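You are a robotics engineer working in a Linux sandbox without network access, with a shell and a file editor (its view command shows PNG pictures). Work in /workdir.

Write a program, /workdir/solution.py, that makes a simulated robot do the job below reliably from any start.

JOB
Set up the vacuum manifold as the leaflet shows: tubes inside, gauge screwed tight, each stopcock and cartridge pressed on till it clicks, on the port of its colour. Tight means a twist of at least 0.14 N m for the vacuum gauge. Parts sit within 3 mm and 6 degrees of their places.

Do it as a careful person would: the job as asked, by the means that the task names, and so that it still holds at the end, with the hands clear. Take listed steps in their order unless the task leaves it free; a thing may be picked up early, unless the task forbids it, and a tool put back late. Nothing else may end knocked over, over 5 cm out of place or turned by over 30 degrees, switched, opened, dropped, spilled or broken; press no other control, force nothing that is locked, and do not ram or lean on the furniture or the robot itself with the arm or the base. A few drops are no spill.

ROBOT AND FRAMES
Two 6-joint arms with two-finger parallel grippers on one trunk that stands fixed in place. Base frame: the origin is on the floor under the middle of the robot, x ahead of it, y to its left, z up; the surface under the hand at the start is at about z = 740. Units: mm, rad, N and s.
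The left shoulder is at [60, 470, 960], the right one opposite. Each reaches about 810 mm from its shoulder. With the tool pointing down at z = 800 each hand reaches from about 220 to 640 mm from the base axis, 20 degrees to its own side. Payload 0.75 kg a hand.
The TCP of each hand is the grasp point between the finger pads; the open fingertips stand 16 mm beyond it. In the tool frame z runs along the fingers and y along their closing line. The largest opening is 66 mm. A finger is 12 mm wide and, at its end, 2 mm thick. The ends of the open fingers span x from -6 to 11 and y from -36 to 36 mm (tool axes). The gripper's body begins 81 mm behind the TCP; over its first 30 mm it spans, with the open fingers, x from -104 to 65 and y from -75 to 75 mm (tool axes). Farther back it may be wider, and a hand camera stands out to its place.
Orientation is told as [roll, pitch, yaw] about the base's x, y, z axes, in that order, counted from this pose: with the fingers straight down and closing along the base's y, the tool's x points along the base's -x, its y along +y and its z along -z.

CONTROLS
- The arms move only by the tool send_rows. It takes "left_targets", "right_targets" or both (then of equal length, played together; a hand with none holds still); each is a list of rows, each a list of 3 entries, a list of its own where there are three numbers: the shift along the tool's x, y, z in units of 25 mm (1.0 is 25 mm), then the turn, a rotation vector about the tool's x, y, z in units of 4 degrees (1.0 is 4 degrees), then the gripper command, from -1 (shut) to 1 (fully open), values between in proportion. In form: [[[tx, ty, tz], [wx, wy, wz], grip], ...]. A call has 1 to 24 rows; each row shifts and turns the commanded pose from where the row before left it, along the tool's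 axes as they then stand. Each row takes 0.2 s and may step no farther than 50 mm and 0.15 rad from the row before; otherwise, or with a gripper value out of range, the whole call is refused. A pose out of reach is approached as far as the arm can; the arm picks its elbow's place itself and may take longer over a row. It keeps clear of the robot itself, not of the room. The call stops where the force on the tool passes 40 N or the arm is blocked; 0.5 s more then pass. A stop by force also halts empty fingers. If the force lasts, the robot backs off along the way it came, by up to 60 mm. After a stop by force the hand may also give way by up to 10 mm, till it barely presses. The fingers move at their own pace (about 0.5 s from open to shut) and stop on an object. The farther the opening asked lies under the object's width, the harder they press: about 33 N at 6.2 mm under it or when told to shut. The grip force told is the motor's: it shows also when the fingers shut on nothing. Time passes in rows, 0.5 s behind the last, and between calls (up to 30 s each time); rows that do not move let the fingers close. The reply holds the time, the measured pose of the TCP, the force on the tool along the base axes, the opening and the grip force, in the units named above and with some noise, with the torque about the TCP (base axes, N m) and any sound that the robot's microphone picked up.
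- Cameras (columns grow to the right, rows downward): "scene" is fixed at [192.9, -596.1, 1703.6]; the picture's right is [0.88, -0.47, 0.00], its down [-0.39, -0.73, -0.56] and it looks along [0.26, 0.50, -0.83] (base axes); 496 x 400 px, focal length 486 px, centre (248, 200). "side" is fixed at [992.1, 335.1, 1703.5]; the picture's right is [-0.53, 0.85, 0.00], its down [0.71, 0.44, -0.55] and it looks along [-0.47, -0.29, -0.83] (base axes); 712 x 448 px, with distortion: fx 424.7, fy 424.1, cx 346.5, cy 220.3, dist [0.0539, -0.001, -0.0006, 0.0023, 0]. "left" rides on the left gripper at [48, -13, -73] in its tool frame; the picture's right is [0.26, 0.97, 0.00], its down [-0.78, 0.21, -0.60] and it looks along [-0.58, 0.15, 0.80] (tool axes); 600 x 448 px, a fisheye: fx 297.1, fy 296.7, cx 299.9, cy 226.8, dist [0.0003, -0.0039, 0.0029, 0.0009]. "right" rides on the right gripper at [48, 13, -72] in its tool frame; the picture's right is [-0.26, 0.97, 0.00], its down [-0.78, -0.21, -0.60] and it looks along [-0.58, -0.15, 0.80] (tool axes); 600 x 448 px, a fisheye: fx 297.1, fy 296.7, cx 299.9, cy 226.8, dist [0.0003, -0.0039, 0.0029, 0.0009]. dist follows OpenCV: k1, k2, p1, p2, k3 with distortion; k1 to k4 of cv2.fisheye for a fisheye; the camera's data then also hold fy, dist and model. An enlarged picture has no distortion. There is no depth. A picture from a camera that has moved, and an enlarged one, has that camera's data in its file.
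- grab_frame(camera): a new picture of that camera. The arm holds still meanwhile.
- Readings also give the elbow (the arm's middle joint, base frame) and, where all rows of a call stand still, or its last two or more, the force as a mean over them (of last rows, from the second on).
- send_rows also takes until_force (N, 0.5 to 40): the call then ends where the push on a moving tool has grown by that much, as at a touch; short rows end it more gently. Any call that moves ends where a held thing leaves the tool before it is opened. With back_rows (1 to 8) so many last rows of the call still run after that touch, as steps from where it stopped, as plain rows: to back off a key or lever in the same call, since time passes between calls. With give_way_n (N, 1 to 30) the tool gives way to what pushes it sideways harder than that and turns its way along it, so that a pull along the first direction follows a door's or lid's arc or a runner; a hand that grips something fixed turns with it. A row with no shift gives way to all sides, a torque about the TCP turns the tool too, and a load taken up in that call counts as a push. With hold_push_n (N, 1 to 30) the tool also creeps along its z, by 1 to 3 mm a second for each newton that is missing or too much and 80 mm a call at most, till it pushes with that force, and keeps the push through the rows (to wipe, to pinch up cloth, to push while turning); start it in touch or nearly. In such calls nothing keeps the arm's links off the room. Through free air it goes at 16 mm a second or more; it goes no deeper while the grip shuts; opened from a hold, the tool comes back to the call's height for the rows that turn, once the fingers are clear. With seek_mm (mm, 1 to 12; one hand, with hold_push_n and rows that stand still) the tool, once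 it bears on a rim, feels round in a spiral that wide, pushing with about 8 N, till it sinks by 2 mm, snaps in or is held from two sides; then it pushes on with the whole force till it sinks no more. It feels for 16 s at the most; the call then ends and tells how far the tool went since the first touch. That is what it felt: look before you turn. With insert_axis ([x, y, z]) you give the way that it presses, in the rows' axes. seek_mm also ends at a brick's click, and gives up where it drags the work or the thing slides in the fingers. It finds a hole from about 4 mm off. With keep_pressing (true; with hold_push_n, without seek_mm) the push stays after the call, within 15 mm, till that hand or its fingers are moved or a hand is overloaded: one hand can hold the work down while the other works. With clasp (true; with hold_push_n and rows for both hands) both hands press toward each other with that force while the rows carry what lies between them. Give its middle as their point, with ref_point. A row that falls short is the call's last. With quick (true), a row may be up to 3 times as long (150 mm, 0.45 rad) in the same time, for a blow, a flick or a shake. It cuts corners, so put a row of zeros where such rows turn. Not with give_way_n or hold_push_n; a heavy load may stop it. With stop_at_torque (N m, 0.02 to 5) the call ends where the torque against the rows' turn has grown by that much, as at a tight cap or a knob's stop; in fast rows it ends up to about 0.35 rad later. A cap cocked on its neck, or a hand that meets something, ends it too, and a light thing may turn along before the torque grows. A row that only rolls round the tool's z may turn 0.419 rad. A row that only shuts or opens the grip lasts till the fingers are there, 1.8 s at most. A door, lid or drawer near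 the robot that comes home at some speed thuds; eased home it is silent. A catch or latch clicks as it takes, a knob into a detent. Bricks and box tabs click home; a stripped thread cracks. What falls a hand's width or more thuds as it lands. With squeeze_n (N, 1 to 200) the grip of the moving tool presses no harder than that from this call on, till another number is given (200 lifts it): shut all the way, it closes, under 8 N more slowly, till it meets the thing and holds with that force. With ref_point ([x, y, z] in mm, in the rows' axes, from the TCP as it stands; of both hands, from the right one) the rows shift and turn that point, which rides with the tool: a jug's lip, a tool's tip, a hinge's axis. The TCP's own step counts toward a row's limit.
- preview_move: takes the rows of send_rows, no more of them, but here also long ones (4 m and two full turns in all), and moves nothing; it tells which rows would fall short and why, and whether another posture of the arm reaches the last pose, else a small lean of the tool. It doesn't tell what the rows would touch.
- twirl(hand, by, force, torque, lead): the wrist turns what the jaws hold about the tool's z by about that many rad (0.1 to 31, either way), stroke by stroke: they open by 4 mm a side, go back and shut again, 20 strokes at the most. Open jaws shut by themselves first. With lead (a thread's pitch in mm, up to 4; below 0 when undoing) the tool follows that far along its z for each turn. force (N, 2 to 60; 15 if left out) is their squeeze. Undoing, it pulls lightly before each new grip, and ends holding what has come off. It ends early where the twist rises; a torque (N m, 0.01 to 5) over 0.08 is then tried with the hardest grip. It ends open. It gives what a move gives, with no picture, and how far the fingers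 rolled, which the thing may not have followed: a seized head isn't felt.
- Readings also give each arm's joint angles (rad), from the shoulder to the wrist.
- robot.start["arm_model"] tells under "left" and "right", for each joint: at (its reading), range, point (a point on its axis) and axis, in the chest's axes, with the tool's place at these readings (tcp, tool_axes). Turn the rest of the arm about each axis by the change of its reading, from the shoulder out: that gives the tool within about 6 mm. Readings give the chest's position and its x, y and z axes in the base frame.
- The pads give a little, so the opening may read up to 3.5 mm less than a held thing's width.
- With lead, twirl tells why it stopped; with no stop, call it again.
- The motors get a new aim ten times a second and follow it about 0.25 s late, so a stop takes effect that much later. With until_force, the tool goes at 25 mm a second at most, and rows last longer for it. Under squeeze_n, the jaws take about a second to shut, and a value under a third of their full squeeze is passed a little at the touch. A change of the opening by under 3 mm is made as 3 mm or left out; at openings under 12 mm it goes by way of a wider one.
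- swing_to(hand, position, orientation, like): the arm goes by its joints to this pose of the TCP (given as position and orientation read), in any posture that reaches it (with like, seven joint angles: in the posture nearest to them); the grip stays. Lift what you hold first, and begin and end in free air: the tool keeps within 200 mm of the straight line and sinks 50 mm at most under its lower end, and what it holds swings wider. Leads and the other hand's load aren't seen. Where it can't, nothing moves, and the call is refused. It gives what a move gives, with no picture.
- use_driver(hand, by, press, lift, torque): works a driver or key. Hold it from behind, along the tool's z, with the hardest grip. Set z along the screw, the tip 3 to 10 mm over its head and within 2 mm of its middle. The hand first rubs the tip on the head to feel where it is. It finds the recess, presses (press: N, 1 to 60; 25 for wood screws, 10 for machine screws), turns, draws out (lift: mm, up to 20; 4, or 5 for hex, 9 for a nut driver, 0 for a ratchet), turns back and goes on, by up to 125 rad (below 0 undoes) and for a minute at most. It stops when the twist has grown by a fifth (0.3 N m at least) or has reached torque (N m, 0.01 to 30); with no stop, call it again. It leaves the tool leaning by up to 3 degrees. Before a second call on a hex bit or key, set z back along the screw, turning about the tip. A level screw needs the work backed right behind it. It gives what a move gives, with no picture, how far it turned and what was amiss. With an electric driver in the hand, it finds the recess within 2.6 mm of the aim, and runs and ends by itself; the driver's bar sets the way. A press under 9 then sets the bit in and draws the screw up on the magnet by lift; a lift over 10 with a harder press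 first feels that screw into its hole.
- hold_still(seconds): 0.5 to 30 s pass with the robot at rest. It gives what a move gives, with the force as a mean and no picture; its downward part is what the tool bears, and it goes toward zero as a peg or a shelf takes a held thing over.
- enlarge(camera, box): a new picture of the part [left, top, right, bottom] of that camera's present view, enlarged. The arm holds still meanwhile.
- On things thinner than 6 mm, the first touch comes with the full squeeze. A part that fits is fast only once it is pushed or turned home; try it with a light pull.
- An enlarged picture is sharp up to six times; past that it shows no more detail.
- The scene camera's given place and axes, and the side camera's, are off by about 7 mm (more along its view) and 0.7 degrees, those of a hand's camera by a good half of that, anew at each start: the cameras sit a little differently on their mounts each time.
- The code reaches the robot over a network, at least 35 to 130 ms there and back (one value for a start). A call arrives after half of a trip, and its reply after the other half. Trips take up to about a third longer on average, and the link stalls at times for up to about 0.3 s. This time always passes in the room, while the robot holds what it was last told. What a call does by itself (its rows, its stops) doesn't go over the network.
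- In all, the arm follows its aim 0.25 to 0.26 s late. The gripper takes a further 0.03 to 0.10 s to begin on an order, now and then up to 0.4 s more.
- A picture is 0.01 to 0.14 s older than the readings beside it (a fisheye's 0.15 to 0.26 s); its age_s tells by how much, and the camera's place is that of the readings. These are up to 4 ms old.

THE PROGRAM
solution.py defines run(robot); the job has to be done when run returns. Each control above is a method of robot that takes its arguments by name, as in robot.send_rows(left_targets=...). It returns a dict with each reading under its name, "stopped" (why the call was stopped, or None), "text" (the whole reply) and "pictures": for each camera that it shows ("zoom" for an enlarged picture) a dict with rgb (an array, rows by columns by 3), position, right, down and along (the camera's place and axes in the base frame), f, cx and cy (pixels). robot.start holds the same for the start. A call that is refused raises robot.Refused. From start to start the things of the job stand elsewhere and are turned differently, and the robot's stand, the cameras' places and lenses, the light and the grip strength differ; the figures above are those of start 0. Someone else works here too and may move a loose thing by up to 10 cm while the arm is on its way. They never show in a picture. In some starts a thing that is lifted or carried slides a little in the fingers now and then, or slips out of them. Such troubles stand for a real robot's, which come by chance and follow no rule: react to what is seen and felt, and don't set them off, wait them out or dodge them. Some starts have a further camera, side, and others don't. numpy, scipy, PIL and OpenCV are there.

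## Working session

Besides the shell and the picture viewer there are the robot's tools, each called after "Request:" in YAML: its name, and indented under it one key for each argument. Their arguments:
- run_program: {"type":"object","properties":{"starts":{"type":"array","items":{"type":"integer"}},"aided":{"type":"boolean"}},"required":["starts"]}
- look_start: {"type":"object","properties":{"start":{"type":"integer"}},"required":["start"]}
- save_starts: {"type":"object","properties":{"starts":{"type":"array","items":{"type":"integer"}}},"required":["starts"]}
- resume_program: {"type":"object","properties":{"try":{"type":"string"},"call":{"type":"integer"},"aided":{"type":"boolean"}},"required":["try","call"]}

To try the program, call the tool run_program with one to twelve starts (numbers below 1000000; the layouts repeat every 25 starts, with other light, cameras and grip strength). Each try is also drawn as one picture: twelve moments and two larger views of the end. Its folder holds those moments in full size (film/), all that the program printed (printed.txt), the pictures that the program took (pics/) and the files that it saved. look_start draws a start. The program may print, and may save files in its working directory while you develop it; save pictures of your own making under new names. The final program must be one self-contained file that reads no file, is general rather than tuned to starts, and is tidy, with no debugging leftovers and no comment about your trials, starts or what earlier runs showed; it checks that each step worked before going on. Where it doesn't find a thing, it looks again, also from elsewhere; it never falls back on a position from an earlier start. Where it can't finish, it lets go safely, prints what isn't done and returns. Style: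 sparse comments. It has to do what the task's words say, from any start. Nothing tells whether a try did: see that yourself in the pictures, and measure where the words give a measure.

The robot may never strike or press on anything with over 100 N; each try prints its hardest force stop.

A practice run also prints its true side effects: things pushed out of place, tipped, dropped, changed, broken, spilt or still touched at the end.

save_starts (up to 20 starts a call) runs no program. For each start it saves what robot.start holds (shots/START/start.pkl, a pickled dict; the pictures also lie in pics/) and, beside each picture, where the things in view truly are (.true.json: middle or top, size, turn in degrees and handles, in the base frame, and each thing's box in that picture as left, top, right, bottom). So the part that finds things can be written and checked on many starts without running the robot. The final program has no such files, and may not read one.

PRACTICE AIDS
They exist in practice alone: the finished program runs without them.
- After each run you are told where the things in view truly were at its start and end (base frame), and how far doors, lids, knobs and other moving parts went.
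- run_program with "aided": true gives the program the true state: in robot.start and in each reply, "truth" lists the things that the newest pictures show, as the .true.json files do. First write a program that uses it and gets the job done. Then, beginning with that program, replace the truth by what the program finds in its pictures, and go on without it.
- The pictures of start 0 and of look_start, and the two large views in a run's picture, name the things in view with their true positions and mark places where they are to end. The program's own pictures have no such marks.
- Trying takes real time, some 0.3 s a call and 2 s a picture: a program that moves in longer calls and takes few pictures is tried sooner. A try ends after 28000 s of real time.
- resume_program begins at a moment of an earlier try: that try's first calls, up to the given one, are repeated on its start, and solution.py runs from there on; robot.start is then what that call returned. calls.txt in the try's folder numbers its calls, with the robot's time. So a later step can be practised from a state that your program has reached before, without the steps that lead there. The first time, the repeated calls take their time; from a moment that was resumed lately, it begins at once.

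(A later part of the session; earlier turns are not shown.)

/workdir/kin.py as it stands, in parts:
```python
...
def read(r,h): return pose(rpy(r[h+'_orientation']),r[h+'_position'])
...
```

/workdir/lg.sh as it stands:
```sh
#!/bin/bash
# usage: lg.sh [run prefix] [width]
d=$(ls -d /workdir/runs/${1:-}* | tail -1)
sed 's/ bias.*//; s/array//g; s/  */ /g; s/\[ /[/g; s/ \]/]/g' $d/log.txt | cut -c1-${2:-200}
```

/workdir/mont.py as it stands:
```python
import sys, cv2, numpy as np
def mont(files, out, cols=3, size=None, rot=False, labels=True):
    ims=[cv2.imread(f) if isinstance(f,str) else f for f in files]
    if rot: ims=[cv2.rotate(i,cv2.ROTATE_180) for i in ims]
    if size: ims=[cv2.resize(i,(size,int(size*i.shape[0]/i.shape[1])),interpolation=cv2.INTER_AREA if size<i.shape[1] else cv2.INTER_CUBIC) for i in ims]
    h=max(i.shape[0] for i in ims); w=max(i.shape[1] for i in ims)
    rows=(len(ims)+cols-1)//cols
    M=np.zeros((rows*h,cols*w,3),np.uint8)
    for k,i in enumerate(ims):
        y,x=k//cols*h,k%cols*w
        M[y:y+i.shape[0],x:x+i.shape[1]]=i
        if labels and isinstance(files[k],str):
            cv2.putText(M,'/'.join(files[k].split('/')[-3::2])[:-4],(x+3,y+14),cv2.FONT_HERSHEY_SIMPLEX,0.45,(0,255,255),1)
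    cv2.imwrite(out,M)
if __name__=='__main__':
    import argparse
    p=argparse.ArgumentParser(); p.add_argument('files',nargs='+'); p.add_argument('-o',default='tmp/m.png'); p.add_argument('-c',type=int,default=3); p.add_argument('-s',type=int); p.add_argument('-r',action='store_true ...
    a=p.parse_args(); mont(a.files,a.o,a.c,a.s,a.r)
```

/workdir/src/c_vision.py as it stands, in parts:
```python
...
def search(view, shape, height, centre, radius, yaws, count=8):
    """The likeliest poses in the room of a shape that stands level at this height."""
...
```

Request:
run_program:
  starts: [28,59,60,61,62,75]
  aided: true

```text
start 28: the program ran to its end; ended at 687 s after 299 calls; force stops 0; side effects: none; picture: runs/034_start28/film.png
truly, at the start (base frame, mm): manifold tank middle [525.0, 33.0, 793.0], turned -71.0 degrees; tube carrier middle [401.0, 353.0, 786.0], turned -109.0 degrees; manifold lid middle [626.0, 368.0, 763.0], turned -92.0 degrees; collection tube middle [674.0, -257.0, 787.0], turned -95.0 degrees; collection tube middle [670.0, -297.0, 787.0], turned -95.0 degrees; collection tube middle [666.0, -337.0, 787.0], turned -95.0 degrees; collection tube middle [663.0, -376.0, 787.0], turned -95.0 degrees; collection tube middle [659.0, -416.0, 787.0], turned -95.0 degrees; red stopcock middle [341.0, -257.0, 764.0], turned -58.0 degrees; red cartridge middle [567.0, -380.0, 782.0], turned -89.0 degrees; yellow stopcock middle [383.0, -325.0, 764.0], turned -58.0 degrees; yellow cartridge middle [566.0, -260.0, 782.0], turned -89.0 degrees; green stopcock middle [299.0, -189.0, 764.0], turned -58.0 degrees; green cartridge middle [568.0, -420.0, 782.0], turned -89.0 degrees; blue stopcock middle [320.0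, -223.0, 764.0], turned -58.0 degrees; blue cartridge middle [567.0, -340.0, 782.0], turned -89.0 degrees
truly, at the end (base frame, mm): manifold tank middle [349.0, 17.0, 793.0], turned -70.0 degrees; tube carrier middle [349.0, 16.0, 794.0], turned -71.0 degrees; manifold lid middle [350.0, 16.0, 855.0], turned -71.0 degrees; collection tube middle [674.0, -257.0, 787.0], turned -96.0 degrees; collection tube middle [670.0, -297.0, 787.0], turned -96.0 degrees; collection tube middle [666.0, -337.0, 787.0], turned -96.0 degrees; collection tube middle [662.0, -377.0, 787.0], turned -96.0 degrees; collection tube middle [302.0, 105.0, 794.0], turned 30.0 degrees; red stopcock middle [339.0, -258.0, 764.0], turned -59.0 degrees; red cartridge middle [567.0, -380.0, 782.0], turned -89.0 degrees; yellow stopcock middle [381.0, -326.0, 764.0], turned -59.0 degrees; yellow cartridge middle [566.0, -260.0, 782.0], turned -89.0 degrees; green stopcock middle [298.0, -189.0, 764.0], turned -59.0 degrees; green cartridge middle [568.0, -420.0, 782.0], turned -89.0 degrees; blue stopcock middle [319.0, -224.0, 764.0], turned -59.0 degrees; blue cartridge middle [567.0, -340.0, 782.0], turned -89.0 degrees
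Trying again: test drop
Trying again: test drop
Trying again: test drop
JUDGE ('BAD', 15, ['vacuum gauge unseen', 'red stopcock', 'red cartridge', 'yellow stopcock', 'yellow cartridge']) worst 574.4 mm 11 deg yaws [11.0, 11.0, 11.0, 11.0] calls 299

start 59: the program ran to its end; ended at 416 s after 207 calls; force stops 0; side effects: none; picture: runs/034_start59/film.png
truly, at the start (base frame, mm): manifold tank middle [497.0, 49.0, 793.0], turned -71.0 degrees; tube carrier middle [441.0, 332.0, 786.0], turned -88.0 degrees; manifold lid middle [621.0, 379.0, 763.0], turned -88.0 degrees; collection tube middle [682.0, -249.0, 787.0], turned -78.0 degrees; collection tube middle [690.0, -288.0, 787.0], turned -78.0 degrees; collection tube middle [699.0, -327.0, 787.0], turned -78.0 degrees; collection tube middle [707.0, -366.0, 787.0], turned -78.0 degrees; collection tube middle [716.0, -405.0, 787.0], turned -78.0 degrees; red stopcock middle [371.0, -274.0, 764.0], turned -69.0 degrees; red cartridge middle [593.0, -343.0, 782.0], turned -98.0 degrees; yellow stopcock middle [400.0, -348.0, 764.0], turned -69.0 degrees; yellow cartridge middle [609.0, -224.0, 782.0], turned -98.0 degrees; green stopcock middle [342.0, -199.0, 764.0], turned -69.0 degrees; green cartridge middle [588.0, -383.0, 782.0], turned -98.0 degrees; blue stopcock middle [357.0, -236.0, 764.0], turned -69.0 degrees; blue cartridge middle [598.0, -303.0, 782.0], turned -98.0 degrees
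truly, at the end (base frame, mm): manifold tank middle [497.0, 49.0, 793.0], turned -71.0 degrees; tube carrier middle [441.0, 332.0, 786.0], turned -88.0 degrees; manifold lid middle [621.0, 379.0, 763.0], turned -88.0 degrees; collection tube middle [682.0, -249.0, 787.0], turned -78.0 degrees; collection tube middle [690.0, -288.0, 787.0], turned -78.0 degrees; collection tube middle [699.0, -327.0, 787.0], turned -78.0 degrees; collection tube middle [707.0, -366.0, 787.0], turned -78.0 degrees; collection tube middle [716.0, -405.0, 787.0], turned -78.0 degrees; red stopcock middle [371.0, -274.0, 764.0], turned -69.0 degrees; red cartridge middle [593.0, -343.0, 782.0], turned -98.0 degrees; yellow stopcock middle [400.0, -348.0, 764.0], turned -69.0 degrees; yellow cartridge middle [609.0, -224.0, 782.0], turned -98.0 degrees; green stopcock middle [342.0, -199.0, 764.0], turned -69.0 degrees; green cartridge middle [588.0, -383.0, 782.0], turned -98.0 degrees; blue stopcock middle [357.0, -236.0, 764.0], turned -69.0 degrees; blue cartridge middle [598.0, -303.0, 782.0], turned -98.0 degrees
Trying again: the cartridge rack is not found
Trying again: the cartridge rack is not found
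Trying again: the cartridge rack is not found
Trying again: the cartridge rack is not found
AT prepare 195 py", line 1850, in attempt
    return step(*arguments)
  File "/workdir/core.py", line 1446, in prepare
    raise Failed(f'the {thing.name} is not found')
core.Failed: the cartridge rack is not found

JUDGE ('BAD', 18, ['tube carrier', 'manifold lid', 'vacuum gauge unseen', 'red stopcock', 'red cartridge']) worst 524.7 mm 17 deg yaws [2.0, 2.0, 2.0, 2.0] calls 207

start 60: the program ran to its end; ended at 1506 s after 451 calls; force stops 0; side effects: none; picture: runs/034_start60/film.png
truly, at the start (base frame, mm): manifold tank middle [538.0, 40.0, 793.0], turned -101.0 degrees; tube carrier middle [420.0, 361.0, 786.0], turned -109.0 degrees; manifold lid middle [621.0, 363.0, 763.0], turned -88.0 degrees; collection tube middle [651.0, -233.0, 787.0], turned -74.0 degrees; collection tube middle [662.0, -272.0, 787.0], turned -74.0 degrees; collection tube middle [673.0, -310.0, 787.0], turned -74.0 degrees; collection tube middle [684.0, -349.0, 787.0], turned -74.0 degrees; collection tube middle [694.0, -387.0, 787.0], turned -74.0 degrees; red stopcock middle [383.0, -255.0, 764.0], turned -87.0 degrees; red cartridge middle [581.0, -321.0, 782.0], turned -91.0 degrees; yellow stopcock middle [387.0, -335.0, 764.0], turned -87.0 degrees; yellow cartridge middle [584.0, -201.0, 782.0], turned -91.0 degrees; green stopcock middle [379.0, -176.0, 764.0], turned -87.0 degrees; green cartridge middle [580.0, -361.0, 782.0], turned -91.0 degrees; blue stopcock middle [381.0, -216.0, 764.0], turned -87.0 degrees; blue cartridge middle [582.0, -281.0, 782.0], turned -91.0 degrees
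truly, at the end (base frame, mm): manifold tank middle [309.0, 9.0, 793.0], turned -91.0 degrees; tube carrier middle [308.0, 9.0, 794.0], turned -91.0 degrees; manifold lid middle [310.0, 8.0, 855.0], turned -91.0 degrees; collection tube middle [651.0, -234.0, 787.0], turned -75.0 degrees; collection tube middle [662.0, -272.0, 787.0], turned -75.0 degrees; collection tube middle [672.0, -311.0, 787.0], turned -75.0 degrees; collection tube middle [683.0, -349.0, 787.0], turned -75.0 degrees; collection tube middle [295.0, 110.0, 794.0], turned 23.0 degrees; red stopcock middle [382.0, -255.0, 764.0], turned -87.0 degrees; red cartridge middle [581.0, -321.0, 782.0], turned -91.0 degrees; yellow stopcock middle [387.0, -335.0, 764.0], turned -87.0 degrees; yellow cartridge middle [584.0, -201.0, 782.0], turned -91.0 degrees; green stopcock middle [379.0, -176.0, 764.0], turned -87.0 degrees; green cartridge middle [580.0, -361.0, 782.0], turned -91.0 degrees; blue stopcock middle [381.0, -216.0, 764.0], turned -87.0 degrees; purple stopcock middle [385.0, -296.0, 764.0], turned -87.0 degrees
Trying again: test drop
Trying again: test drop
Trying again: test drop
Trying again: the gauge is not found after its fall
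Trying again: the gauge is not found after its fall
Trying again: the gauge is not found after its fall
AT put_gauge 439  ~~~~~~~~~~~~~~~~^^^^^^^^^^^^
  File "/workdir/core.py", line 1163, in find_fallen
    raise Failed(f'the {thing.name} is not found after its fall')
core.Failed: the gauge is not found after its fall

JUDGE ('BAD', 15, ['vacuum gauge unseen', 'red stopcock', 'red cartridge', 'yellow stopcock', 'yellow cartridge']) worst 538.0 mm 4 deg yaws [4.0, 4.0, 4.0, 4.0, 4.0] calls 451

start 61: the program ran to its end; ended at 1553 s after 449 calls; force stops 0; side effects: none; picture: runs/034_start61/film.png
truly, at the start (base frame, mm): manifold tank middle [458.0, 19.0, 793.0], turned -92.0 degrees; tube carrier middle [450.0, 383.0, 786.0], turned -117.0 degrees; manifold lid middle [635.0, 360.0, 763.0], turned -90.0 degrees; collection tube middle [626.0, -219.0, 787.0], turned -87.0 degrees; collection tube middle [627.0, -259.0, 787.0], turned -87.0 degrees; collection tube middle [629.0, -299.0, 787.0], turned -87.0 degrees; collection tube middle [631.0, -339.0, 787.0], turned -87.0 degrees; collection tube middle [633.0, -379.0, 787.0], turned -87.0 degrees; red stopcock middle [419.0, -236.0, 764.0], turned -89.0 degrees; red cartridge middle [559.0, -293.0, 782.0], turned -87.0 degrees; yellow stopcock middle [420.0, -316.0, 764.0], turned -89.0 degrees; yellow cartridge middle [554.0, -173.0, 782.0], turned -87.0 degrees; green stopcock middle [418.0, -156.0, 764.0], turned -89.0 degrees; green cartridge middle [561.0, -333.0, 782.0], turned -87.0 degrees; blue stopcock middle [419.0, -196.0, 764.0], turned -89.0 degrees; blue cartridge middle [557.0, -253.0, 782.0], turned -87.0 degrees
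truly, at the end (base frame, mm): manifold tank middle [306.0, 9.0, 793.0], turned -90.0 degrees; tube carrier middle [306.0, 9.0, 794.0], turned -90.0 degrees; manifold lid middle [307.0, 9.0, 855.0], turned -90.0 degrees; collection tube middle [625.0, -219.0, 787.0], turned -88.0 degrees; collection tube middle [627.0, -259.0, 787.0], turned -88.0 degrees; collection tube middle [628.0, -299.0, 787.0], turned -88.0 degrees; collection tube middle [630.0, -339.0, 787.0], turned -88.0 degrees; collection tube middle [292.0, 110.0, 794.0], turned -15.0 degrees; red stopcock middle [419.0, -236.0, 764.0], turned -89.0 degrees; red cartridge middle [559.0, -293.0, 782.0], turned -87.0 degrees; yellow stopcock middle [420.0, -316.0, 764.0], turned -89.0 degrees; yellow cartridge middle [554.0, -173.0, 782.0], turned -87.0 degrees; green stopcock middle [418.0, -156.0, 764.0], turned -89.0 degrees; green cartridge middle [561.0, -333.0, 782.0], turned -87.0 degrees; blue stopcock middle [419.0, -196.0, 764.0], turned -89.0 degrees; blue cartridge middle [557.0, -253.0, 782.0], turned -87.0 degrees
Trying again: test drop
Trying again: test drop
Trying again: test drop
Trying again: the gauge is not found after its fall
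Trying again: the gauge is not found after its fall
Trying again: the gauge is not found after its fall
AT put_gauge 436  ~~~~~~~~~~~~~~~~^^^^^^^^^^^^
  File "/workdir/core.py", line 1163, in find_fallen
    raise Failed(f'the {thing.name} is not found after its fall')
core.Failed: the gauge is not found after its fall

JUDGE ('BAD', 15, ['vacuum gauge unseen', 'red stopcock', 'red cartridge', 'yellow stopcock', 'yellow cartridge']) worst 506.3 mm 1 deg yaws [1.0, 1.0, 1.0, 1.0] calls 449

start 62: the program ran to its end; ended at 736 s after 321 calls; force stops 0; side effects: none; picture: runs/034_start62/film.png
truly, at the start (base frame, mm): manifold tank middle [479.0, 62.0, 793.0], turned -100.0 degrees; tube carrier middle [445.0, 390.0, 786.0], turned -69.0 degrees; manifold lid middle [630.0, 371.0, 763.0], turned -91.0 degrees; collection tube middle [661.0, -169.0, 787.0], turned -88.0 degrees; collection tube middle [662.0, -209.0, 787.0], turned -88.0 degrees; collection tube middle [664.0, -249.0, 787.0], turned -88.0 degrees; collection tube middle [666.0, -289.0, 787.0], turned -88.0 degrees; collection tube middle [667.0, -329.0, 787.0], turned -88.0 degrees; red stopcock middle [393.0, -216.0, 764.0], turned -86.0 degrees; red cartridge middle [556.0, -273.0, 782.0], turned -98.0 degrees; yellow stopcock middle [399.0, -296.0, 764.0], turned -86.0 degrees; yellow cartridge middle [572.0, -154.0, 782.0], turned -98.0 degrees; green stopcock middle [388.0, -136.0, 764.0], turned -86.0 degrees; green cartridge middle [551.0, -312.0, 782.0], turned -98.0 degrees; blue stopcock middle [390.0, -176.0, 764.0], turned -86.0 degrees; blue cartridge middle [562.0, -233.0, 782.0], turned -98.0 degrees
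truly, at the end (base frame, mm): manifold tank middle [326.0, 44.0, 793.0], turned -74.0 degrees; tube carrier middle [325.0, 43.0, 794.0], turned -75.0 degrees; manifold lid middle [326.0, 43.0, 855.0], turned -75.0 degrees; collection tube middle [661.0, -169.0, 787.0], turned -88.0 degrees; collection tube middle [662.0, -209.0, 787.0], turned -88.0 degrees; collection tube middle [664.0, -249.0, 787.0], turned -88.0 degrees; collection tube middle [665.0, -289.0, 787.0], turned -88.0 degrees; collection tube middle [284.0, 136.0, 794.0], turned -15.0 degrees; red stopcock middle [392.0, -217.0, 764.0], turned -86.0 degrees; red cartridge middle [556.0, -273.0, 782.0], turned -98.0 degrees; yellow stopcock middle [397.0, -296.0, 764.0], turned -86.0 degrees; yellow cartridge middle [572.0, -154.0, 782.0], turned -98.0 degrees; green stopcock middle [387.0, -137.0, 764.0], turned -88.0 degrees; green cartridge middle [551.0, -312.0, 782.0], turned -98.0 degrees; blue stopcock middle [389.0, -177.0, 764.0], turned -82.0 degrees; blue cartridge middle [562.0, -233.0, 782.0], turned -98.0 degrees
Trying again: test drop
Trying again: test drop
Trying again: test drop
JUDGE ('BAD', 15, ['vacuum gauge unseen', 'red stopcock', 'red cartridge', 'yellow stopcock', 'yellow cartridge']) worst 514.0 mm 14 deg yaws [-12.0, -12.0, -14.0, -8.0] calls 321

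start 75: the program ran to its end; ended at 827 s after 327 calls; force stops 0; side effects: none; picture: runs/034_start75/film.png
truly, at the start (base frame, mm): manifold tank middle [463.0, 67.0, 793.0], turned -68.0 degrees; tube carrier middle [404.0, 356.0, 786.0], turned -118.0 degrees; manifold lid middle [621.0, 362.0, 763.0], turned -88.0 degrees; collection tube middle [682.0, -258.0, 787.0], turned -104.0 degrees; collection tube middle [672.0, -297.0, 787.0], turned -104.0 degrees; collection tube middle [663.0, -336.0, 787.0], turned -104.0 degrees; collection tube middle [653.0, -375.0, 787.0], turned -104.0 degrees; collection tube middle [643.0, -414.0, 787.0], turned -104.0 degrees; red stopcock middle [357.0, -212.0, 764.0], turned -98.0 degrees; red cartridge middle [558.0, -243.0, 782.0], turned -89.0 degrees; yellow stopcock middle [346.0, -292.0, 764.0], turned -98.0 degrees; yellow cartridge middle [556.0, -123.0, 782.0], turned -89.0 degrees; green stopcock middle [368.0, -133.0, 764.0], turned -98.0 degrees; green cartridge middle [558.0, -283.0, 782.0], turned -89.0 degrees; blue stopcock middle [362.0, -173.0, 764.0], turned -98.0 degrees; blue cartridge middle [557.0, -203.0, 782.0], turned -89.0 degrees
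truly, at the end (base frame, mm): manifold tank middle [347.0, 59.0, 793.0], turned -65.0 degrees; tube carrier middle [347.0, 59.0, 794.0], turned -65.0 degrees; manifold lid middle [347.0, 58.0, 855.0], turned -65.0 degrees; collection tube middle [682.0, -258.0, 787.0], turned -104.0 degrees; collection tube middle [672.0, -297.0, 787.0], turned -104.0 degrees; collection tube middle [662.0, -336.0, 787.0], turned -104.0 degrees; collection tube middle [652.0, -375.0, 787.0], turned -104.0 degrees; collection tube middle [293.0, 143.0, 794.0], turned 27.0 degrees; red stopcock middle [356.0, -212.0, 764.0], turned -98.0 degrees; red cartridge middle [558.0, -243.0, 782.0], turned -89.0 degrees; yellow stopcock middle [345.0, -291.0, 764.0], turned -98.0 degrees; yellow cartridge middle [556.0, -123.0, 782.0], turned -89.0 degrees; green stopcock middle [368.0, -133.0, 764.0], turned -98.0 degrees; green cartridge middle [558.0, -283.0, 782.0], turned -89.0 degrees; blue stopcock middle [362.0, -173.0, 764.0], turned -98.0 degrees; blue cartridge middle [557.0, -203.0, 782.0], turned -89.0 degrees
Trying again: test drop
Trying again: test drop
Trying again: test drop
JUDGE ('BAD', 15, ['vacuum gauge unseen', 'red stopcock', 'red cartridge', 'yellow stopcock', 'yellow cartridge']) worst 527.3 mm 33 deg yaws [-33.0, -33.0, -33.0, -33.0] calls 327
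```

```bash
cd /workdir; ./lg.sh 034_start59 210 | grep -A1 "hunt right cartridge" | head -24; ./lg.sh 034_start59 170 | grep "measure right cartridge" | head -5; for s in 28 60 61 62 75; do echo == $s; ./lg.sh 034_start$s 150 | grep "DROP\|righting\|RETRY\|judge vac\|TRUTH" | head -14; done
```

```text
[24] hunt right cartridge rack None all 0.47/0.82 0.54/0.82 0.67/1.00 0.61/0.92 0.31/1.00 0.37/0.76 0.33/0.85 0.32/0.96 1.5s
[24] best [(0.67, 1, 738, [0.55, 0.62, 0.68, 0.54, 0.01])]
--
[30] hunt right cartridge rack None all 0.55/1.00 0.47/0.88 0.43/0.98 0.55/1.00 0.41/0.98 0.39/1.00 0.47/0.88 0.34/0.91 1.7s
[30] best [(0.55, 0, 748, [0.08, 0.06, 0.07, 0.06, 0.08])]
--
[32] hunt right cartridge rack None all 0.31/0.94 0.31/0.96 0.28/0.85 0.25/0.90 0.25/1.00 0.30/0.98 0.22/0.89 0.26/0.75 1.5s
[32] best [(0.31, 1, 735, [0.03, 0.25, 0.11, 0.09, 0.11])]
--
[34] hunt right cartridge rack None all 0.34/0.72 0.24/0.89 0.20/0.99 0.35/0.89 0.17/0.96 0.17/0.99 0.32/0.75 0.18/0.99 1.6s
[34] best [(0.35, 5, 730, [0.01, 0.1, 0.04, 0.01, 0.14])]
--
[36] hunt right cartridge rack None all 0.56/0.54 0.31/0.91 0.39/0.73 0.27/0.89 0.33/0.73 0.46/0.54 0.53/0.55 0.33/0.88 1.4s
[36] best [(0.56, 1, 743, [0.08, 0.08, 0.07])]
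--
[38] hunt right cartridge rack None all 0.46/0.84 0.41/0.84 0.49/0.73 0.29/0.89 0.33/0.59 0.26/0.88 0.31/0.61 0.32/0.73 1.5s
[38] best [(0.46, 2, 743, [0.1, 0.02, 0.06, 0.04, 0.02])]
--
[40] hunt right cartridge rack None all 0.62/0.67 0.36/0.97 0.42/0.82 0.46/0.65 0.39/0.95 0.59/0.67 0.32/0.79 0.46/0.81 1.4s
[40] best [(0.62, 0, 750, [0.09, 0.09, 0.09])]
--
[42] hunt right cartridge rack None all 0.24/0.94 0.21/0.98 0.24/0.94 0.20/0.94 0.24/0.79 0.17/1.00 0.24/1.00 0.22/0.60 1.5s
[42] best [(0.24, 1, 740, [0.04, 0.01, 0.01, 0.11, 0.11])]
--
== 28
[67] DROP tube carrier [401.6 358.2 813.9]
[67] RETRY Lost('test drop')
[76] TRUTH [('manifold tank', [349.0, 17.0, 793.0], 0, -70.0), ('tube carrier', [403.0, 352.0, 786.0], 0, -109.0)]
[157] DROP lid [626.5 374.3 865.]
[157] RETRY Lost('test drop')
[166] TRUTH [('manifold tank', [349.0, 17.0, 793.0], 0, -70.0), ('manifold lid', [631.0, 367.0, 763.0], 0, -91.0)]
[213] DROP gauge [426.1 -342.4 930.5]
[213] RETRY Lost('test drop')
[222] TRUTH [('manifold tank', [349.0, 17.0, 793.0], 0, -70.0)]
[225] righting tool lean 10 -> 10 [420.8 -367.8 769.6] lean 0 yaw 22 True 0.6s
== 60
[70] DROP tube carrier [420.4 365.3 782.]
[70] RETRY Lost('test drop')
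[79] TRUTH [('manifold tank', [309.0, 9.0, 793.0], 0, -91.0), ('tube carrier', [421.0, 361.0, 786.0], 0, -109.0)]
[186] DROP lid [622.6 372. 821.1]
[186] RETRY Lost('test drop')
[195] TRUTH [('manifold tank', [309.0, 9.0, 793.0], 0, -91.0), ('manifold lid', [619.0, 364.0, 763.0], 0, -88.0)]
[250] DROP gauge [391.4 -253. 931.5]
[250] RETRY Lost('test drop')
[259] TRUTH [('manifold tank', [309.0, 9.0, 793.0], 0, -91.0)]
[301] RETRY Failed('the gauge is not found after its fall')
[307] TRUTH [('manifold tank', [309.0, 9.0, 793.0], 0, -91.0)]
[346] RETRY Failed('the gauge is not found after its fall')
[352] TRUTH [('manifold tank', [309.0, 9.0, 793.0], 0, -91.0)]
[394] RETRY Failed('the gauge is not found after its fall')
== 61
[81] DROP tube carrier [459.5 344.4 887.2]
[81] RETRY Lost('test drop')
[90] TRUTH [('manifold tank', [306.0, 9.0, 793.0], 0, -90.0), ('tube carrier', [454.0, 348.0, 786.0], 0, -114.0)]
[207] DROP lid [307.6 8.8 870.]
[207] RETRY Lost('test drop')
[216] TRUTH [('manifold tank', [306.0, 9.0, 793.0], 0, -90.0), ('manifold lid', [307.0, 9.0, 855.0], 0, -90.0)]
[241] DROP gauge [336.8 -133.1 930.3]
[241] RETRY Lost('test drop')
[250] TRUTH [('manifold tank', [306.0, 9.0, 793.0], 0, -90.0)]
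[291] RETRY Failed('the gauge is not found after its fall')
[297] TRUTH [('manifold tank', [306.0, 9.0, 793.0], 0, -90.0)]
[338] RETRY Failed('the gauge is not found after its fall')
[344] TRUTH [('manifold tank', [306.0, 9.0, 793.0], 0, -90.0)]
[387] RETRY Failed('the gauge is not found after its fall')
== 62
[69] DROP tube carrier [454.3 383.4 803.8]
[69] RETRY Lost('test drop')
[78] TRUTH [('manifold tank', [326.0, 44.0, 793.0], 0, -74.0), ('tube carrier', [445.0, 389.0, 786.0], 0, -69.0)]
[172] DROP lid [542.8 175.2 898.6]
[172] RETRY Lost('test drop')
[181] TRUTH [('manifold tank', [326.0, 44.0, 793.0], 0, -74.0), ('manifold lid', [544.0, 185.0, 763.0], 0, -84.0)]
[230] DROP gauge [391.1 -157.9 934.4]
[230] RETRY Lost('test drop')
[239] TRUTH [('manifold tank', [326.0, 44.0, 793.0], 0, -74.0)]
[243] righting tool lean 5 -> 10 [402.3 -355.2 769.1] lean 0 yaw 13 True 0.8s
== 75
[68] DROP tube carrier [413.2 263.8 890.3]
[68] RETRY Lost('test drop')
[77] TRUTH [('manifold tank', [347.0, 59.0, 793.0], 0, -65.0), ('tube carrier', [459.0, 263.0, 786.0], 0, -58.0)]
[185] DROP lid [349.6 56.3 868.6]
[185] RETRY Lost('test drop')
[194] TRUTH [('manifold tank', [347.0, 59.0, 793.0], 0, -65.0), ('manifold lid', [347.0, 60.0, 855.0], 0, -65.0)]
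[214] DROP gauge [340.6 -345.8 825.6]
[214] RETRY Lost('test drop')
[223] TRUTH [('manifold tank', [347.0, 59.0, 793.0], 0, -65.0)]
[226] righting tool lean 41 -> 50 [420. -330.1 759.8] lean 90 yaw -90 False 0.5s
[251] righting tool lean 45 -> 45 [340.8 -346.1 769.5] lean 0 yaw 172 True 0.1s
```

```bash
cd /workdir && ls runs/034_start60/ov | sed -n '/^2[56]/p' | tr '\n' ' '; ls runs/034_start61/ov | sed -n '/^2[56]/p' | tr '\n' ' '; ls runs/034_start60/film; python3 mont.py runs/034_start59/ov/024_hunt_cartridge_rack.jpg $(ls runs/034_start60/ov/26*fallen[0-9][0-9][0-9][0-9].jpg | head -2) $(ls runs/034_start61/ov/25*fallen[0-9][0-9][0-9][0-9].jpg | head -1) -o tmp/a.png -c 2 -s 700
```

```text
262_fallen3596.jpg 266_fallen3596.jpg 254_fallen6014.jpg 259_fallen5270.jpg 261_fallen434.jpg 263_fallen5270.jpg 264_fallen434.jpg 266_fallen434.jpg 268_fallen3782.jpg 00_0s.png
01_65s.png
02_103s.png
03_166s.png
04_279s.png
05_390s.png
06_603s.png
07_811s.png
08_970s.png
09_1174s.png
10_1357s.png
11_1506s.png
```

View /workdir/tmp/a.png

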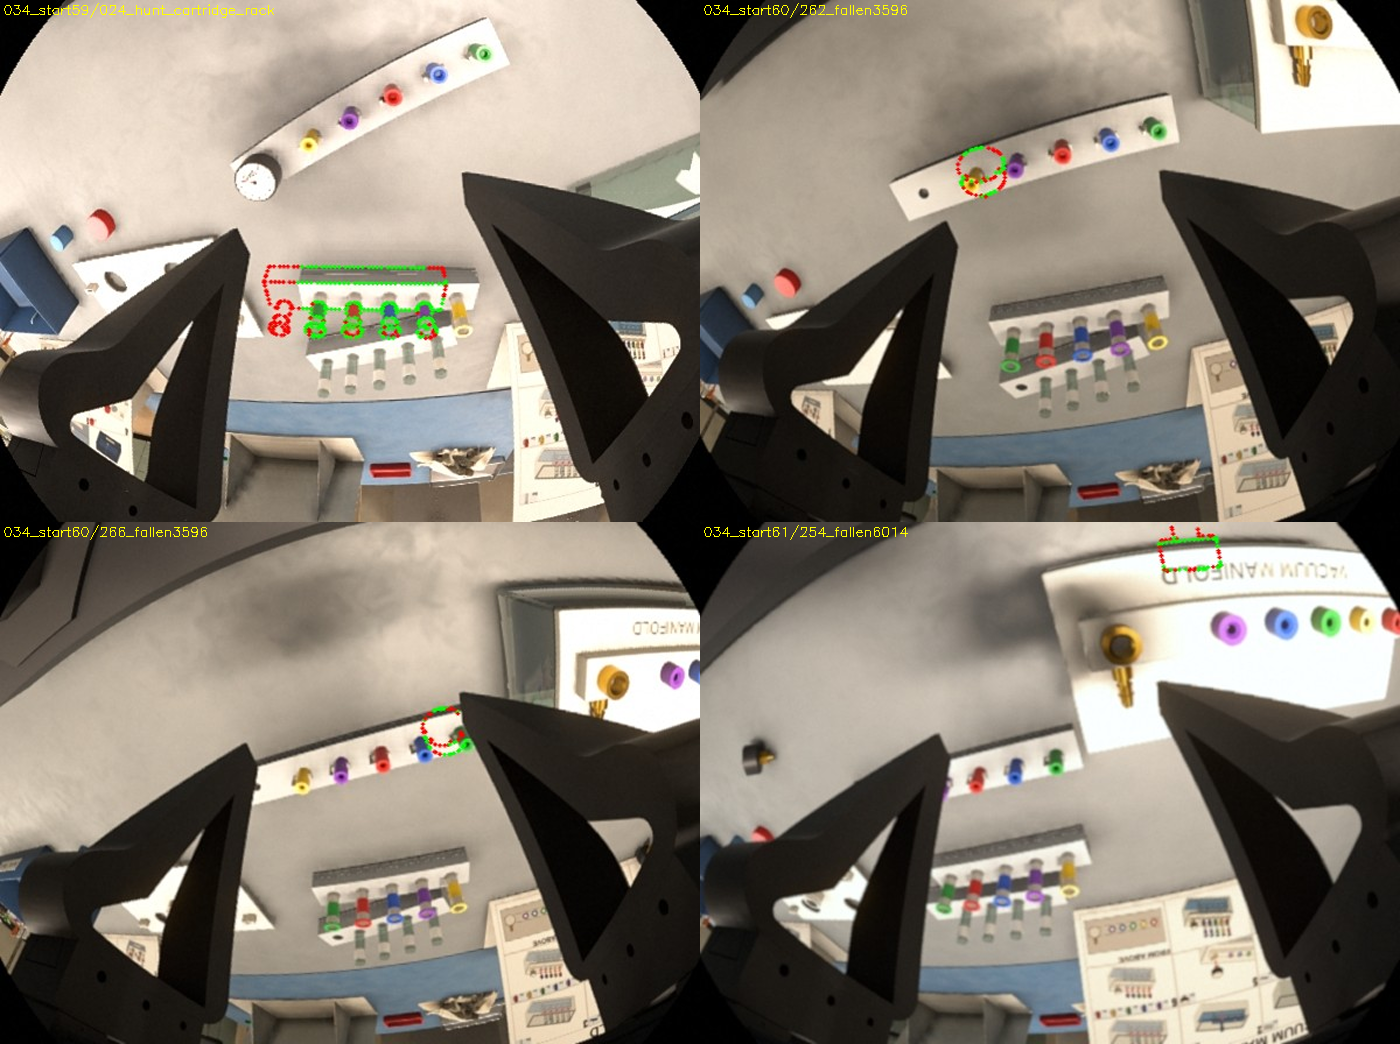

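```bash
cd /workdir && ./lg.sh 034_start59 190 | sed -n '/^\[24\]/,/^\[33\]/p' | grep -v travel; python3 mont.py runs/034_start60/film/05_390s.png runs/034_start60/film/11_1506s.png runs/034_start59/ov/030_hunt_cartridge_rack.jpg runs/034_start59/ov/028*  -o tmp/a.png -c 2 -s 700; ./lg.sh 034_start60 130 | grep "fit_fallen gauge" | head -24
```

```text
[24] hunt right stopcock rack (([357.9, -248.3, 746.3]), -73.4, 'lean 5.3', '0.78 1.00') all 0.78/1.00 0.58/1.00 0.55/1.00 0.51/0.96 0.41/0.97 0.58/0.97 0.59/1.00 0.30/0.89 0.56/0.99 0.77/1.
[24] best [(0.78, 5, 746, [0.2, 0.38, 0.48, 0.47, 0.35])]
[24] hunt right cartridge rack None all 0.47/0.82 0.54/0.82 0.67/1.00 0.61/0.92 0.31/1.00 0.37/0.76 0.33/0.85 0.32/0.96 1.5s
[24] best [(0.67, 1, 738, [0.55, 0.62, 0.68, 0.54, 0.01])]
[24] hunt right tube rack (([594.1, -323.6, 731.5]), -103.1, 'lean 1.3', '0.72 1.00') all 0.67/0.76 0.59/0.71 0.72/1.00 0.37/0.75 0.28/0.75 0.48/0.74 0.26/1.00 0.29/0.94 0.57/0.97 0.74/1.00 
[24] best [(0.74, 1, 731, [])]
[26] measure right stopcock rack (([375.2, -277.6, 742.5]), -72.0, 'lean 0.1') sc 0.92 sh 0.79 n 524 d [4. -2.9 2.1] [-0.5 0.2 -0.7] 0.2s
[28] measure right tube rack (([605.7, -316.7, 737.3]), -99.2, 'lean 1.6') sc 0.74 sh 0.84 n 398 d [-6.8 6.4 -0.5] [2.1 0.6 1.1] 1.5s
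[30] hunt right cartridge rack None all 0.55/1.00 0.47/0.88 0.43/0.98 0.55/1.00 0.41/0.98 0.39/1.00 0.47/0.88 0.34/0.91 1.7s
[30] best [(0.55, 0, 748, [0.08, 0.06, 0.07, 0.06, 0.08])]
[32] hunt right cartridge rack None all 0.31/0.94 0.31/0.96 0.28/0.85 0.25/0.90 0.25/1.00 0.30/0.98 0.22/0.89 0.26/0.75 1.5s
[32] best [(0.31, 1, 735, [0.03, 0.25, 0.11, 0.09, 0.11])]
[262] fit_fallen gauge 3596 [400.3 -324.9 756.7] lean 62 yaw 168 0.48/35/1.0/62 0.48/24/1.0/60 11.9s
[263] fit_fallen gauge 434 None 4.2s
[264] fit_fallen gauge 434 None 4.4s
[266] fit_fallen gauge 3596 [385.2 -183.9 757.4] lean 61 yaw -168 0.54/31/0.8/61 0.54/31/0.8/61 0.55/16/0.4/59 12.9s
[267] fit_fallen gauge 434 None 3.8s
[268] fit_fallen gauge 434 None 2.1s
[269] fit_fallen gauge 434 None 3.6s
[271] fit_fallen gauge 3410 [613.6 -335.6 760.5] lean 6 yaw -0 0.51/32/1.0/6 0.51/33/1.0/4 0.48/31/1.0/58 12.5s
[272] fit_fallen gauge 434 None 4.4s
[273] fit_fallen gauge 434 [631.4 -274.5 743.5] lean 59 yaw 132 0.53/31/0.3/59 4.5s
[275] fit_fallen gauge 3038 [585.6 -362.1 755.7] lean 59 yaw 168 0.49/26/1.0/59 0.49/25/0.8/63 0.48/23/0.8/65 11.7s
[276] fit_fallen gauge 434 None 4.3s
[277] fit_fallen gauge 434 None 4.4s
[279] fit_fallen gauge 5270 [395.2 -268.2 755.8] lean 61 yaw 144 0.53/35/1.0/61 0.47/36/1.0/4 0.47/36/1.0/59 14.2s
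[280] fit_fallen gauge 434 None 4.2s
[281] fit_fallen gauge 434 None 4.1s
[282] fit_fallen gauge 434 None 1.7s
[284] fit_fallen gauge 3038 [379.8 -403. 759.5] lean 4 yaw -0 0.46/29/1.0/4 10.8s
[285] fit_fallen gauge 434 None 4.3s
[287] fit_fallen gauge 6758 [168.7 -14.9 766.2] lean 1 yaw 0 0.52/33/1.0/1 0.54/20/0.6/60 0.52/15/0.5/60 17.1s
[288] fit_fallen gauge 434 None 5.1s
[289] fit_fallen gauge 434 None 3.7s
[290] fit_fallen gauge 434 None 1.9s
[293] fit_fallen gauge 3038 [557.4 -569.7 761.6] lean 56 yaw 143 0.61/42/1.0/56 0.60/42/1.0/56 0.58/41/1.0/57 11.2s
```

View /workdir/tmp/a.png

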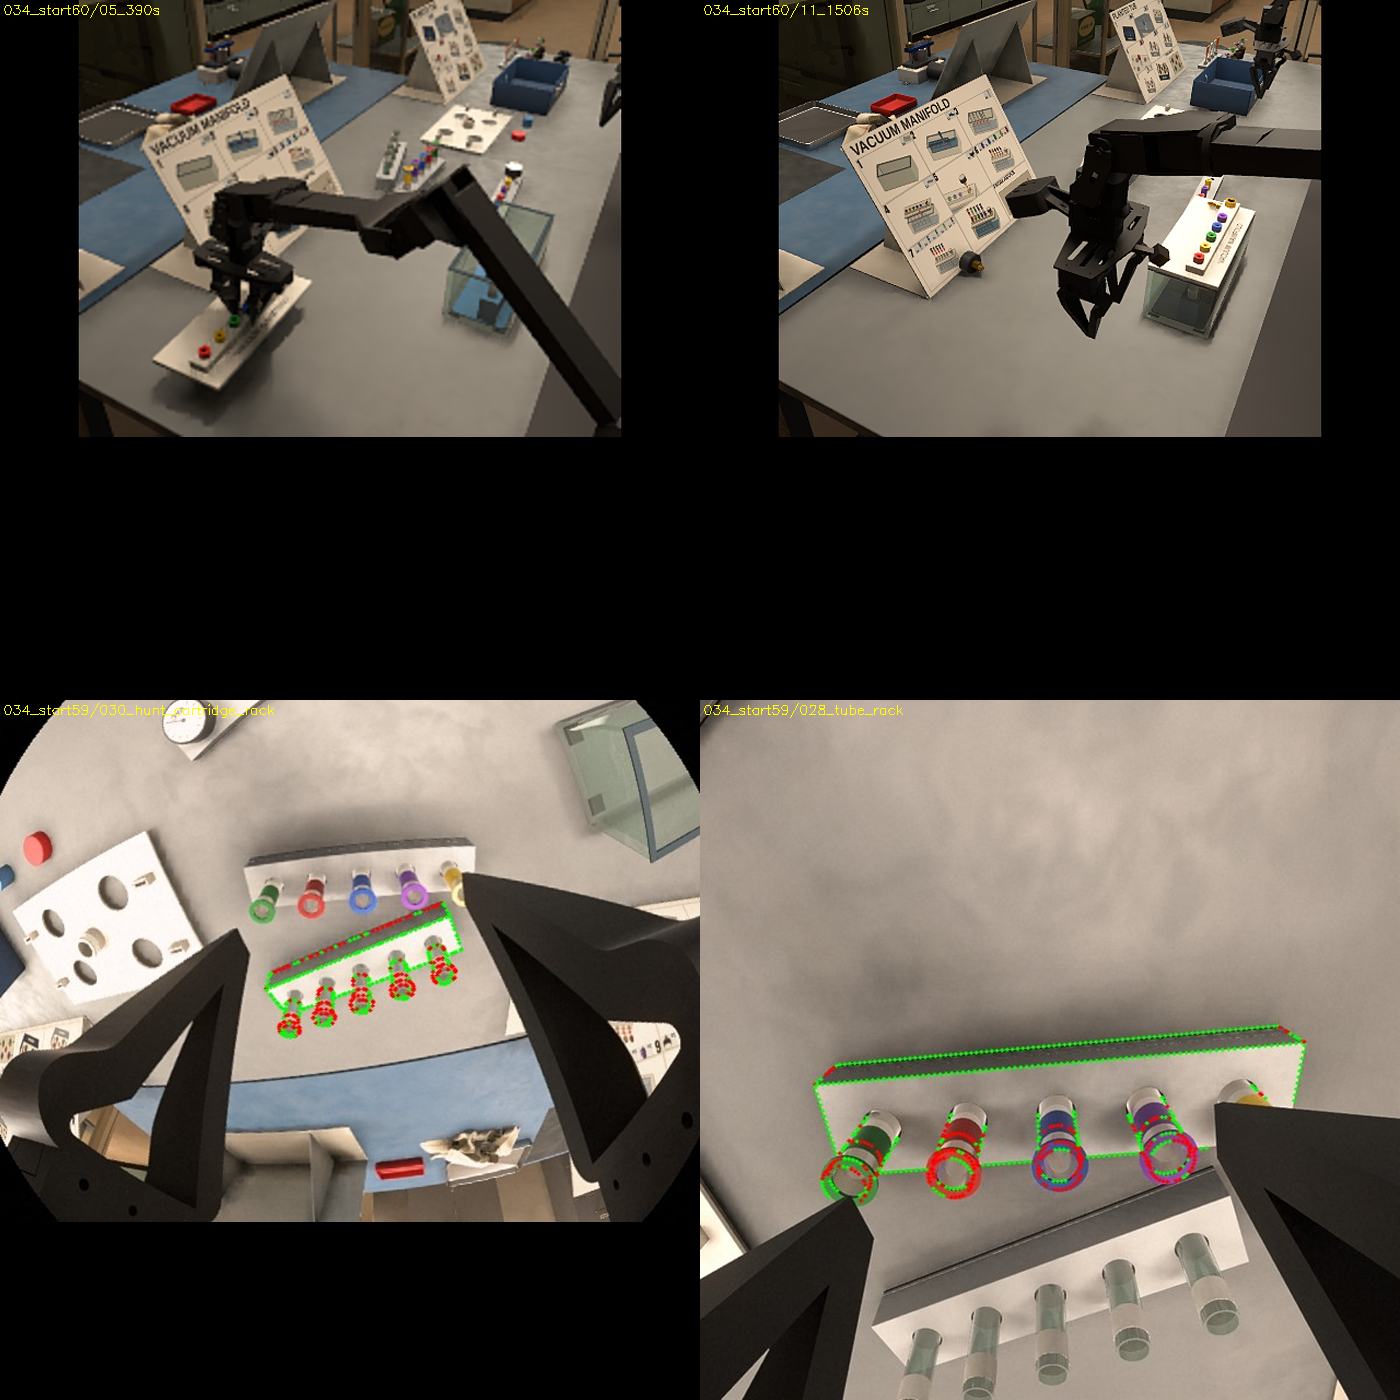

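```bash
cd /workdir && python3 - <<'E'
import glob,re,collections,numpy as np
sc=collections.defaultdict(list)
for f in sorted(glob.glob('runs/0[23]*/log.txt')):
    if f<'runs/026': continue
    seen=set(); L=open(f).read().split('\n')
    for i,l in enumerate(L):
        if '===== draw_tank' in l or '===== 0' in l: break
        m=re.search(r'measure (\w+) ([a-z ]+?) \(.* sc ([\d.]+)',l)
        if m and m[2] not in seen: seen.add(m[2]); sc[m[2]].append((float(m[3]),f[5:16]))
for k,v in sc.items(): v.sort(); print(k,len(v),'med',v[len(v)//2][0],v[:6])
for f in sorted(glob.glob('runs/0*/log.txt')):
    L=open(f).read().split('\n')
    for i,l in enumerate(L):
        if 'left the tool' in l or ('RETRY' in l and 'slipped' in l and 'left the tool' not in L[i-1]):
            print(f[5:16],l[:60]); print('   ',*[re.sub(r' +',' ',x)[:105] for x in L[i-3:i]],sep='\n    ')
E
```

```text
tube carrier 42 med 0.92 [(0.82, '029_start2/'), (0.85, '029_start26'), (0.85, '029_start30'), (0.87, '029_start27'), (0.87, '030_start37'), (0.88, '029_start34')]
lid 42 med 0.94 [(0.91, '029_start2/'), (0.92, '029_start29'), (0.92, '029_start30'), (0.92, '029_start33'), (0.92, '030_start37'), (0.92, '032_start57')]
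tank 42 med 0.98 [(0.84, '029_start25'), (0.85, '034_start75'), (0.87, '030_start51'), (0.9, '029_start26'), (0.92, '030_start50'), (0.95, '026_start3/')]
stopcock rack 41 med 0.92 [(0.67, '032_start28'), (0.67, '033_start28'), (0.69, '029_start28'), (0.88, '034_start61'), (0.89, '026_start3/'), (0.89, '029_start25')]
cartridge rack 41 med 0.93 [(0.68, '029_start34'), (0.89, '029_start33'), (0.9, '029_start26'), (0.9, '029_start6/'), (0.9, '030_start51'), (0.91, '026_start11')]
tube rack 41 med 0.88 [(0.74, '034_start59'), (0.82, '029_start6/'), (0.83, '030_start35'), (0.85, '026_start10'), (0.85, '029_start25'), (0.85, '029_start31')]
030_start35 [284]   >> send_rows stopped in row 7 (right hand): the held
   
    [281] slide right [ 398.4 -386.3 789.9] miss [-0.5 -0.2 -0.4] 0.3 deg gap 56.0 str 352 q5 0.74 bias [-0.5
    [282] measure right stopcock rack (array([ 389.2, -249.2, 739.4]), -86.2, 'lean 0.2') sc 0.94 sh 0.40 n 2
    [283] jaws [('right', 0.0, 38.2, 33.2, array([ 397.6, -386.6, 789.2]))]
030_start35 [289] RETRY Lost('the gauge has slipped out of the fingers')
   
     raise Lost(f'the {arm.held.name} has slipped out of the fingers')
    core.Lost: the gauge has slipped out of the fingers
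    
030_start52 [296]   >> send_rows stopped in row 6 (right hand): the held
   
    [294] slide right [ 417.9 -380. 812. ] miss [-0.7 0. -0.9] 0.5 deg gap 38.6 str 376 q5 0.78 bias [ 1.5 -3
    [295] inspect gauge True sc 0.96 sh 0.91 n 117 pinch [ 0.2 0. 12.4] tip d [-0.4 -0.1 -0.5] rot [ 0.1 -0.4
    [295] took ('gauge', 0) 0.7s
030_start52 [301] RETRY Lost('the gauge has slipped out of the fingers')
   
     raise Lost(f'the {arm.held.name} has slipped out of the fingers')
    core.Lost: the gauge has slipped out of the fingers
    
033_start56 [235]   >> send_rows stopped in row 7 (right hand): the held
   
    [232] slide right [ 420.4 -388.9 767.5] miss [0. 0.3 0.8] 0.3 deg gap 56.1 str 371 q5 0.99 bias [ 1.3 -1.
    [233] measure right gauge (array([ 419.9, -348.6, 759.3]), -80.8, 'lean 89.9') sc 0.93 sh 1.00 n 178 d [-
    [234] jaws [('right', 0.0, 38.2, 33.9, array([ 420.8, -388.4, 768.5]))]
033_start58 [281]   >> send_rows stopped in row 7 (right hand): the held
   
    [278] slide right [ 493.8 -413.4 768.1] miss [-0.6 -0.2 0.3] 0.2 deg gap 56.0 str 408 q5 0.89 bias [-0.7 
    [279] measure right gauge (array([ 514. , -448.8, 759.1]), 119.2, 'lean 89.3') sc 0.92 sh 1.00 n 166 d [ 
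    [280] jaws [('right', 0.0, 38.3, 29.0, array([ 493.5, -413.4, 768.7]))]
```

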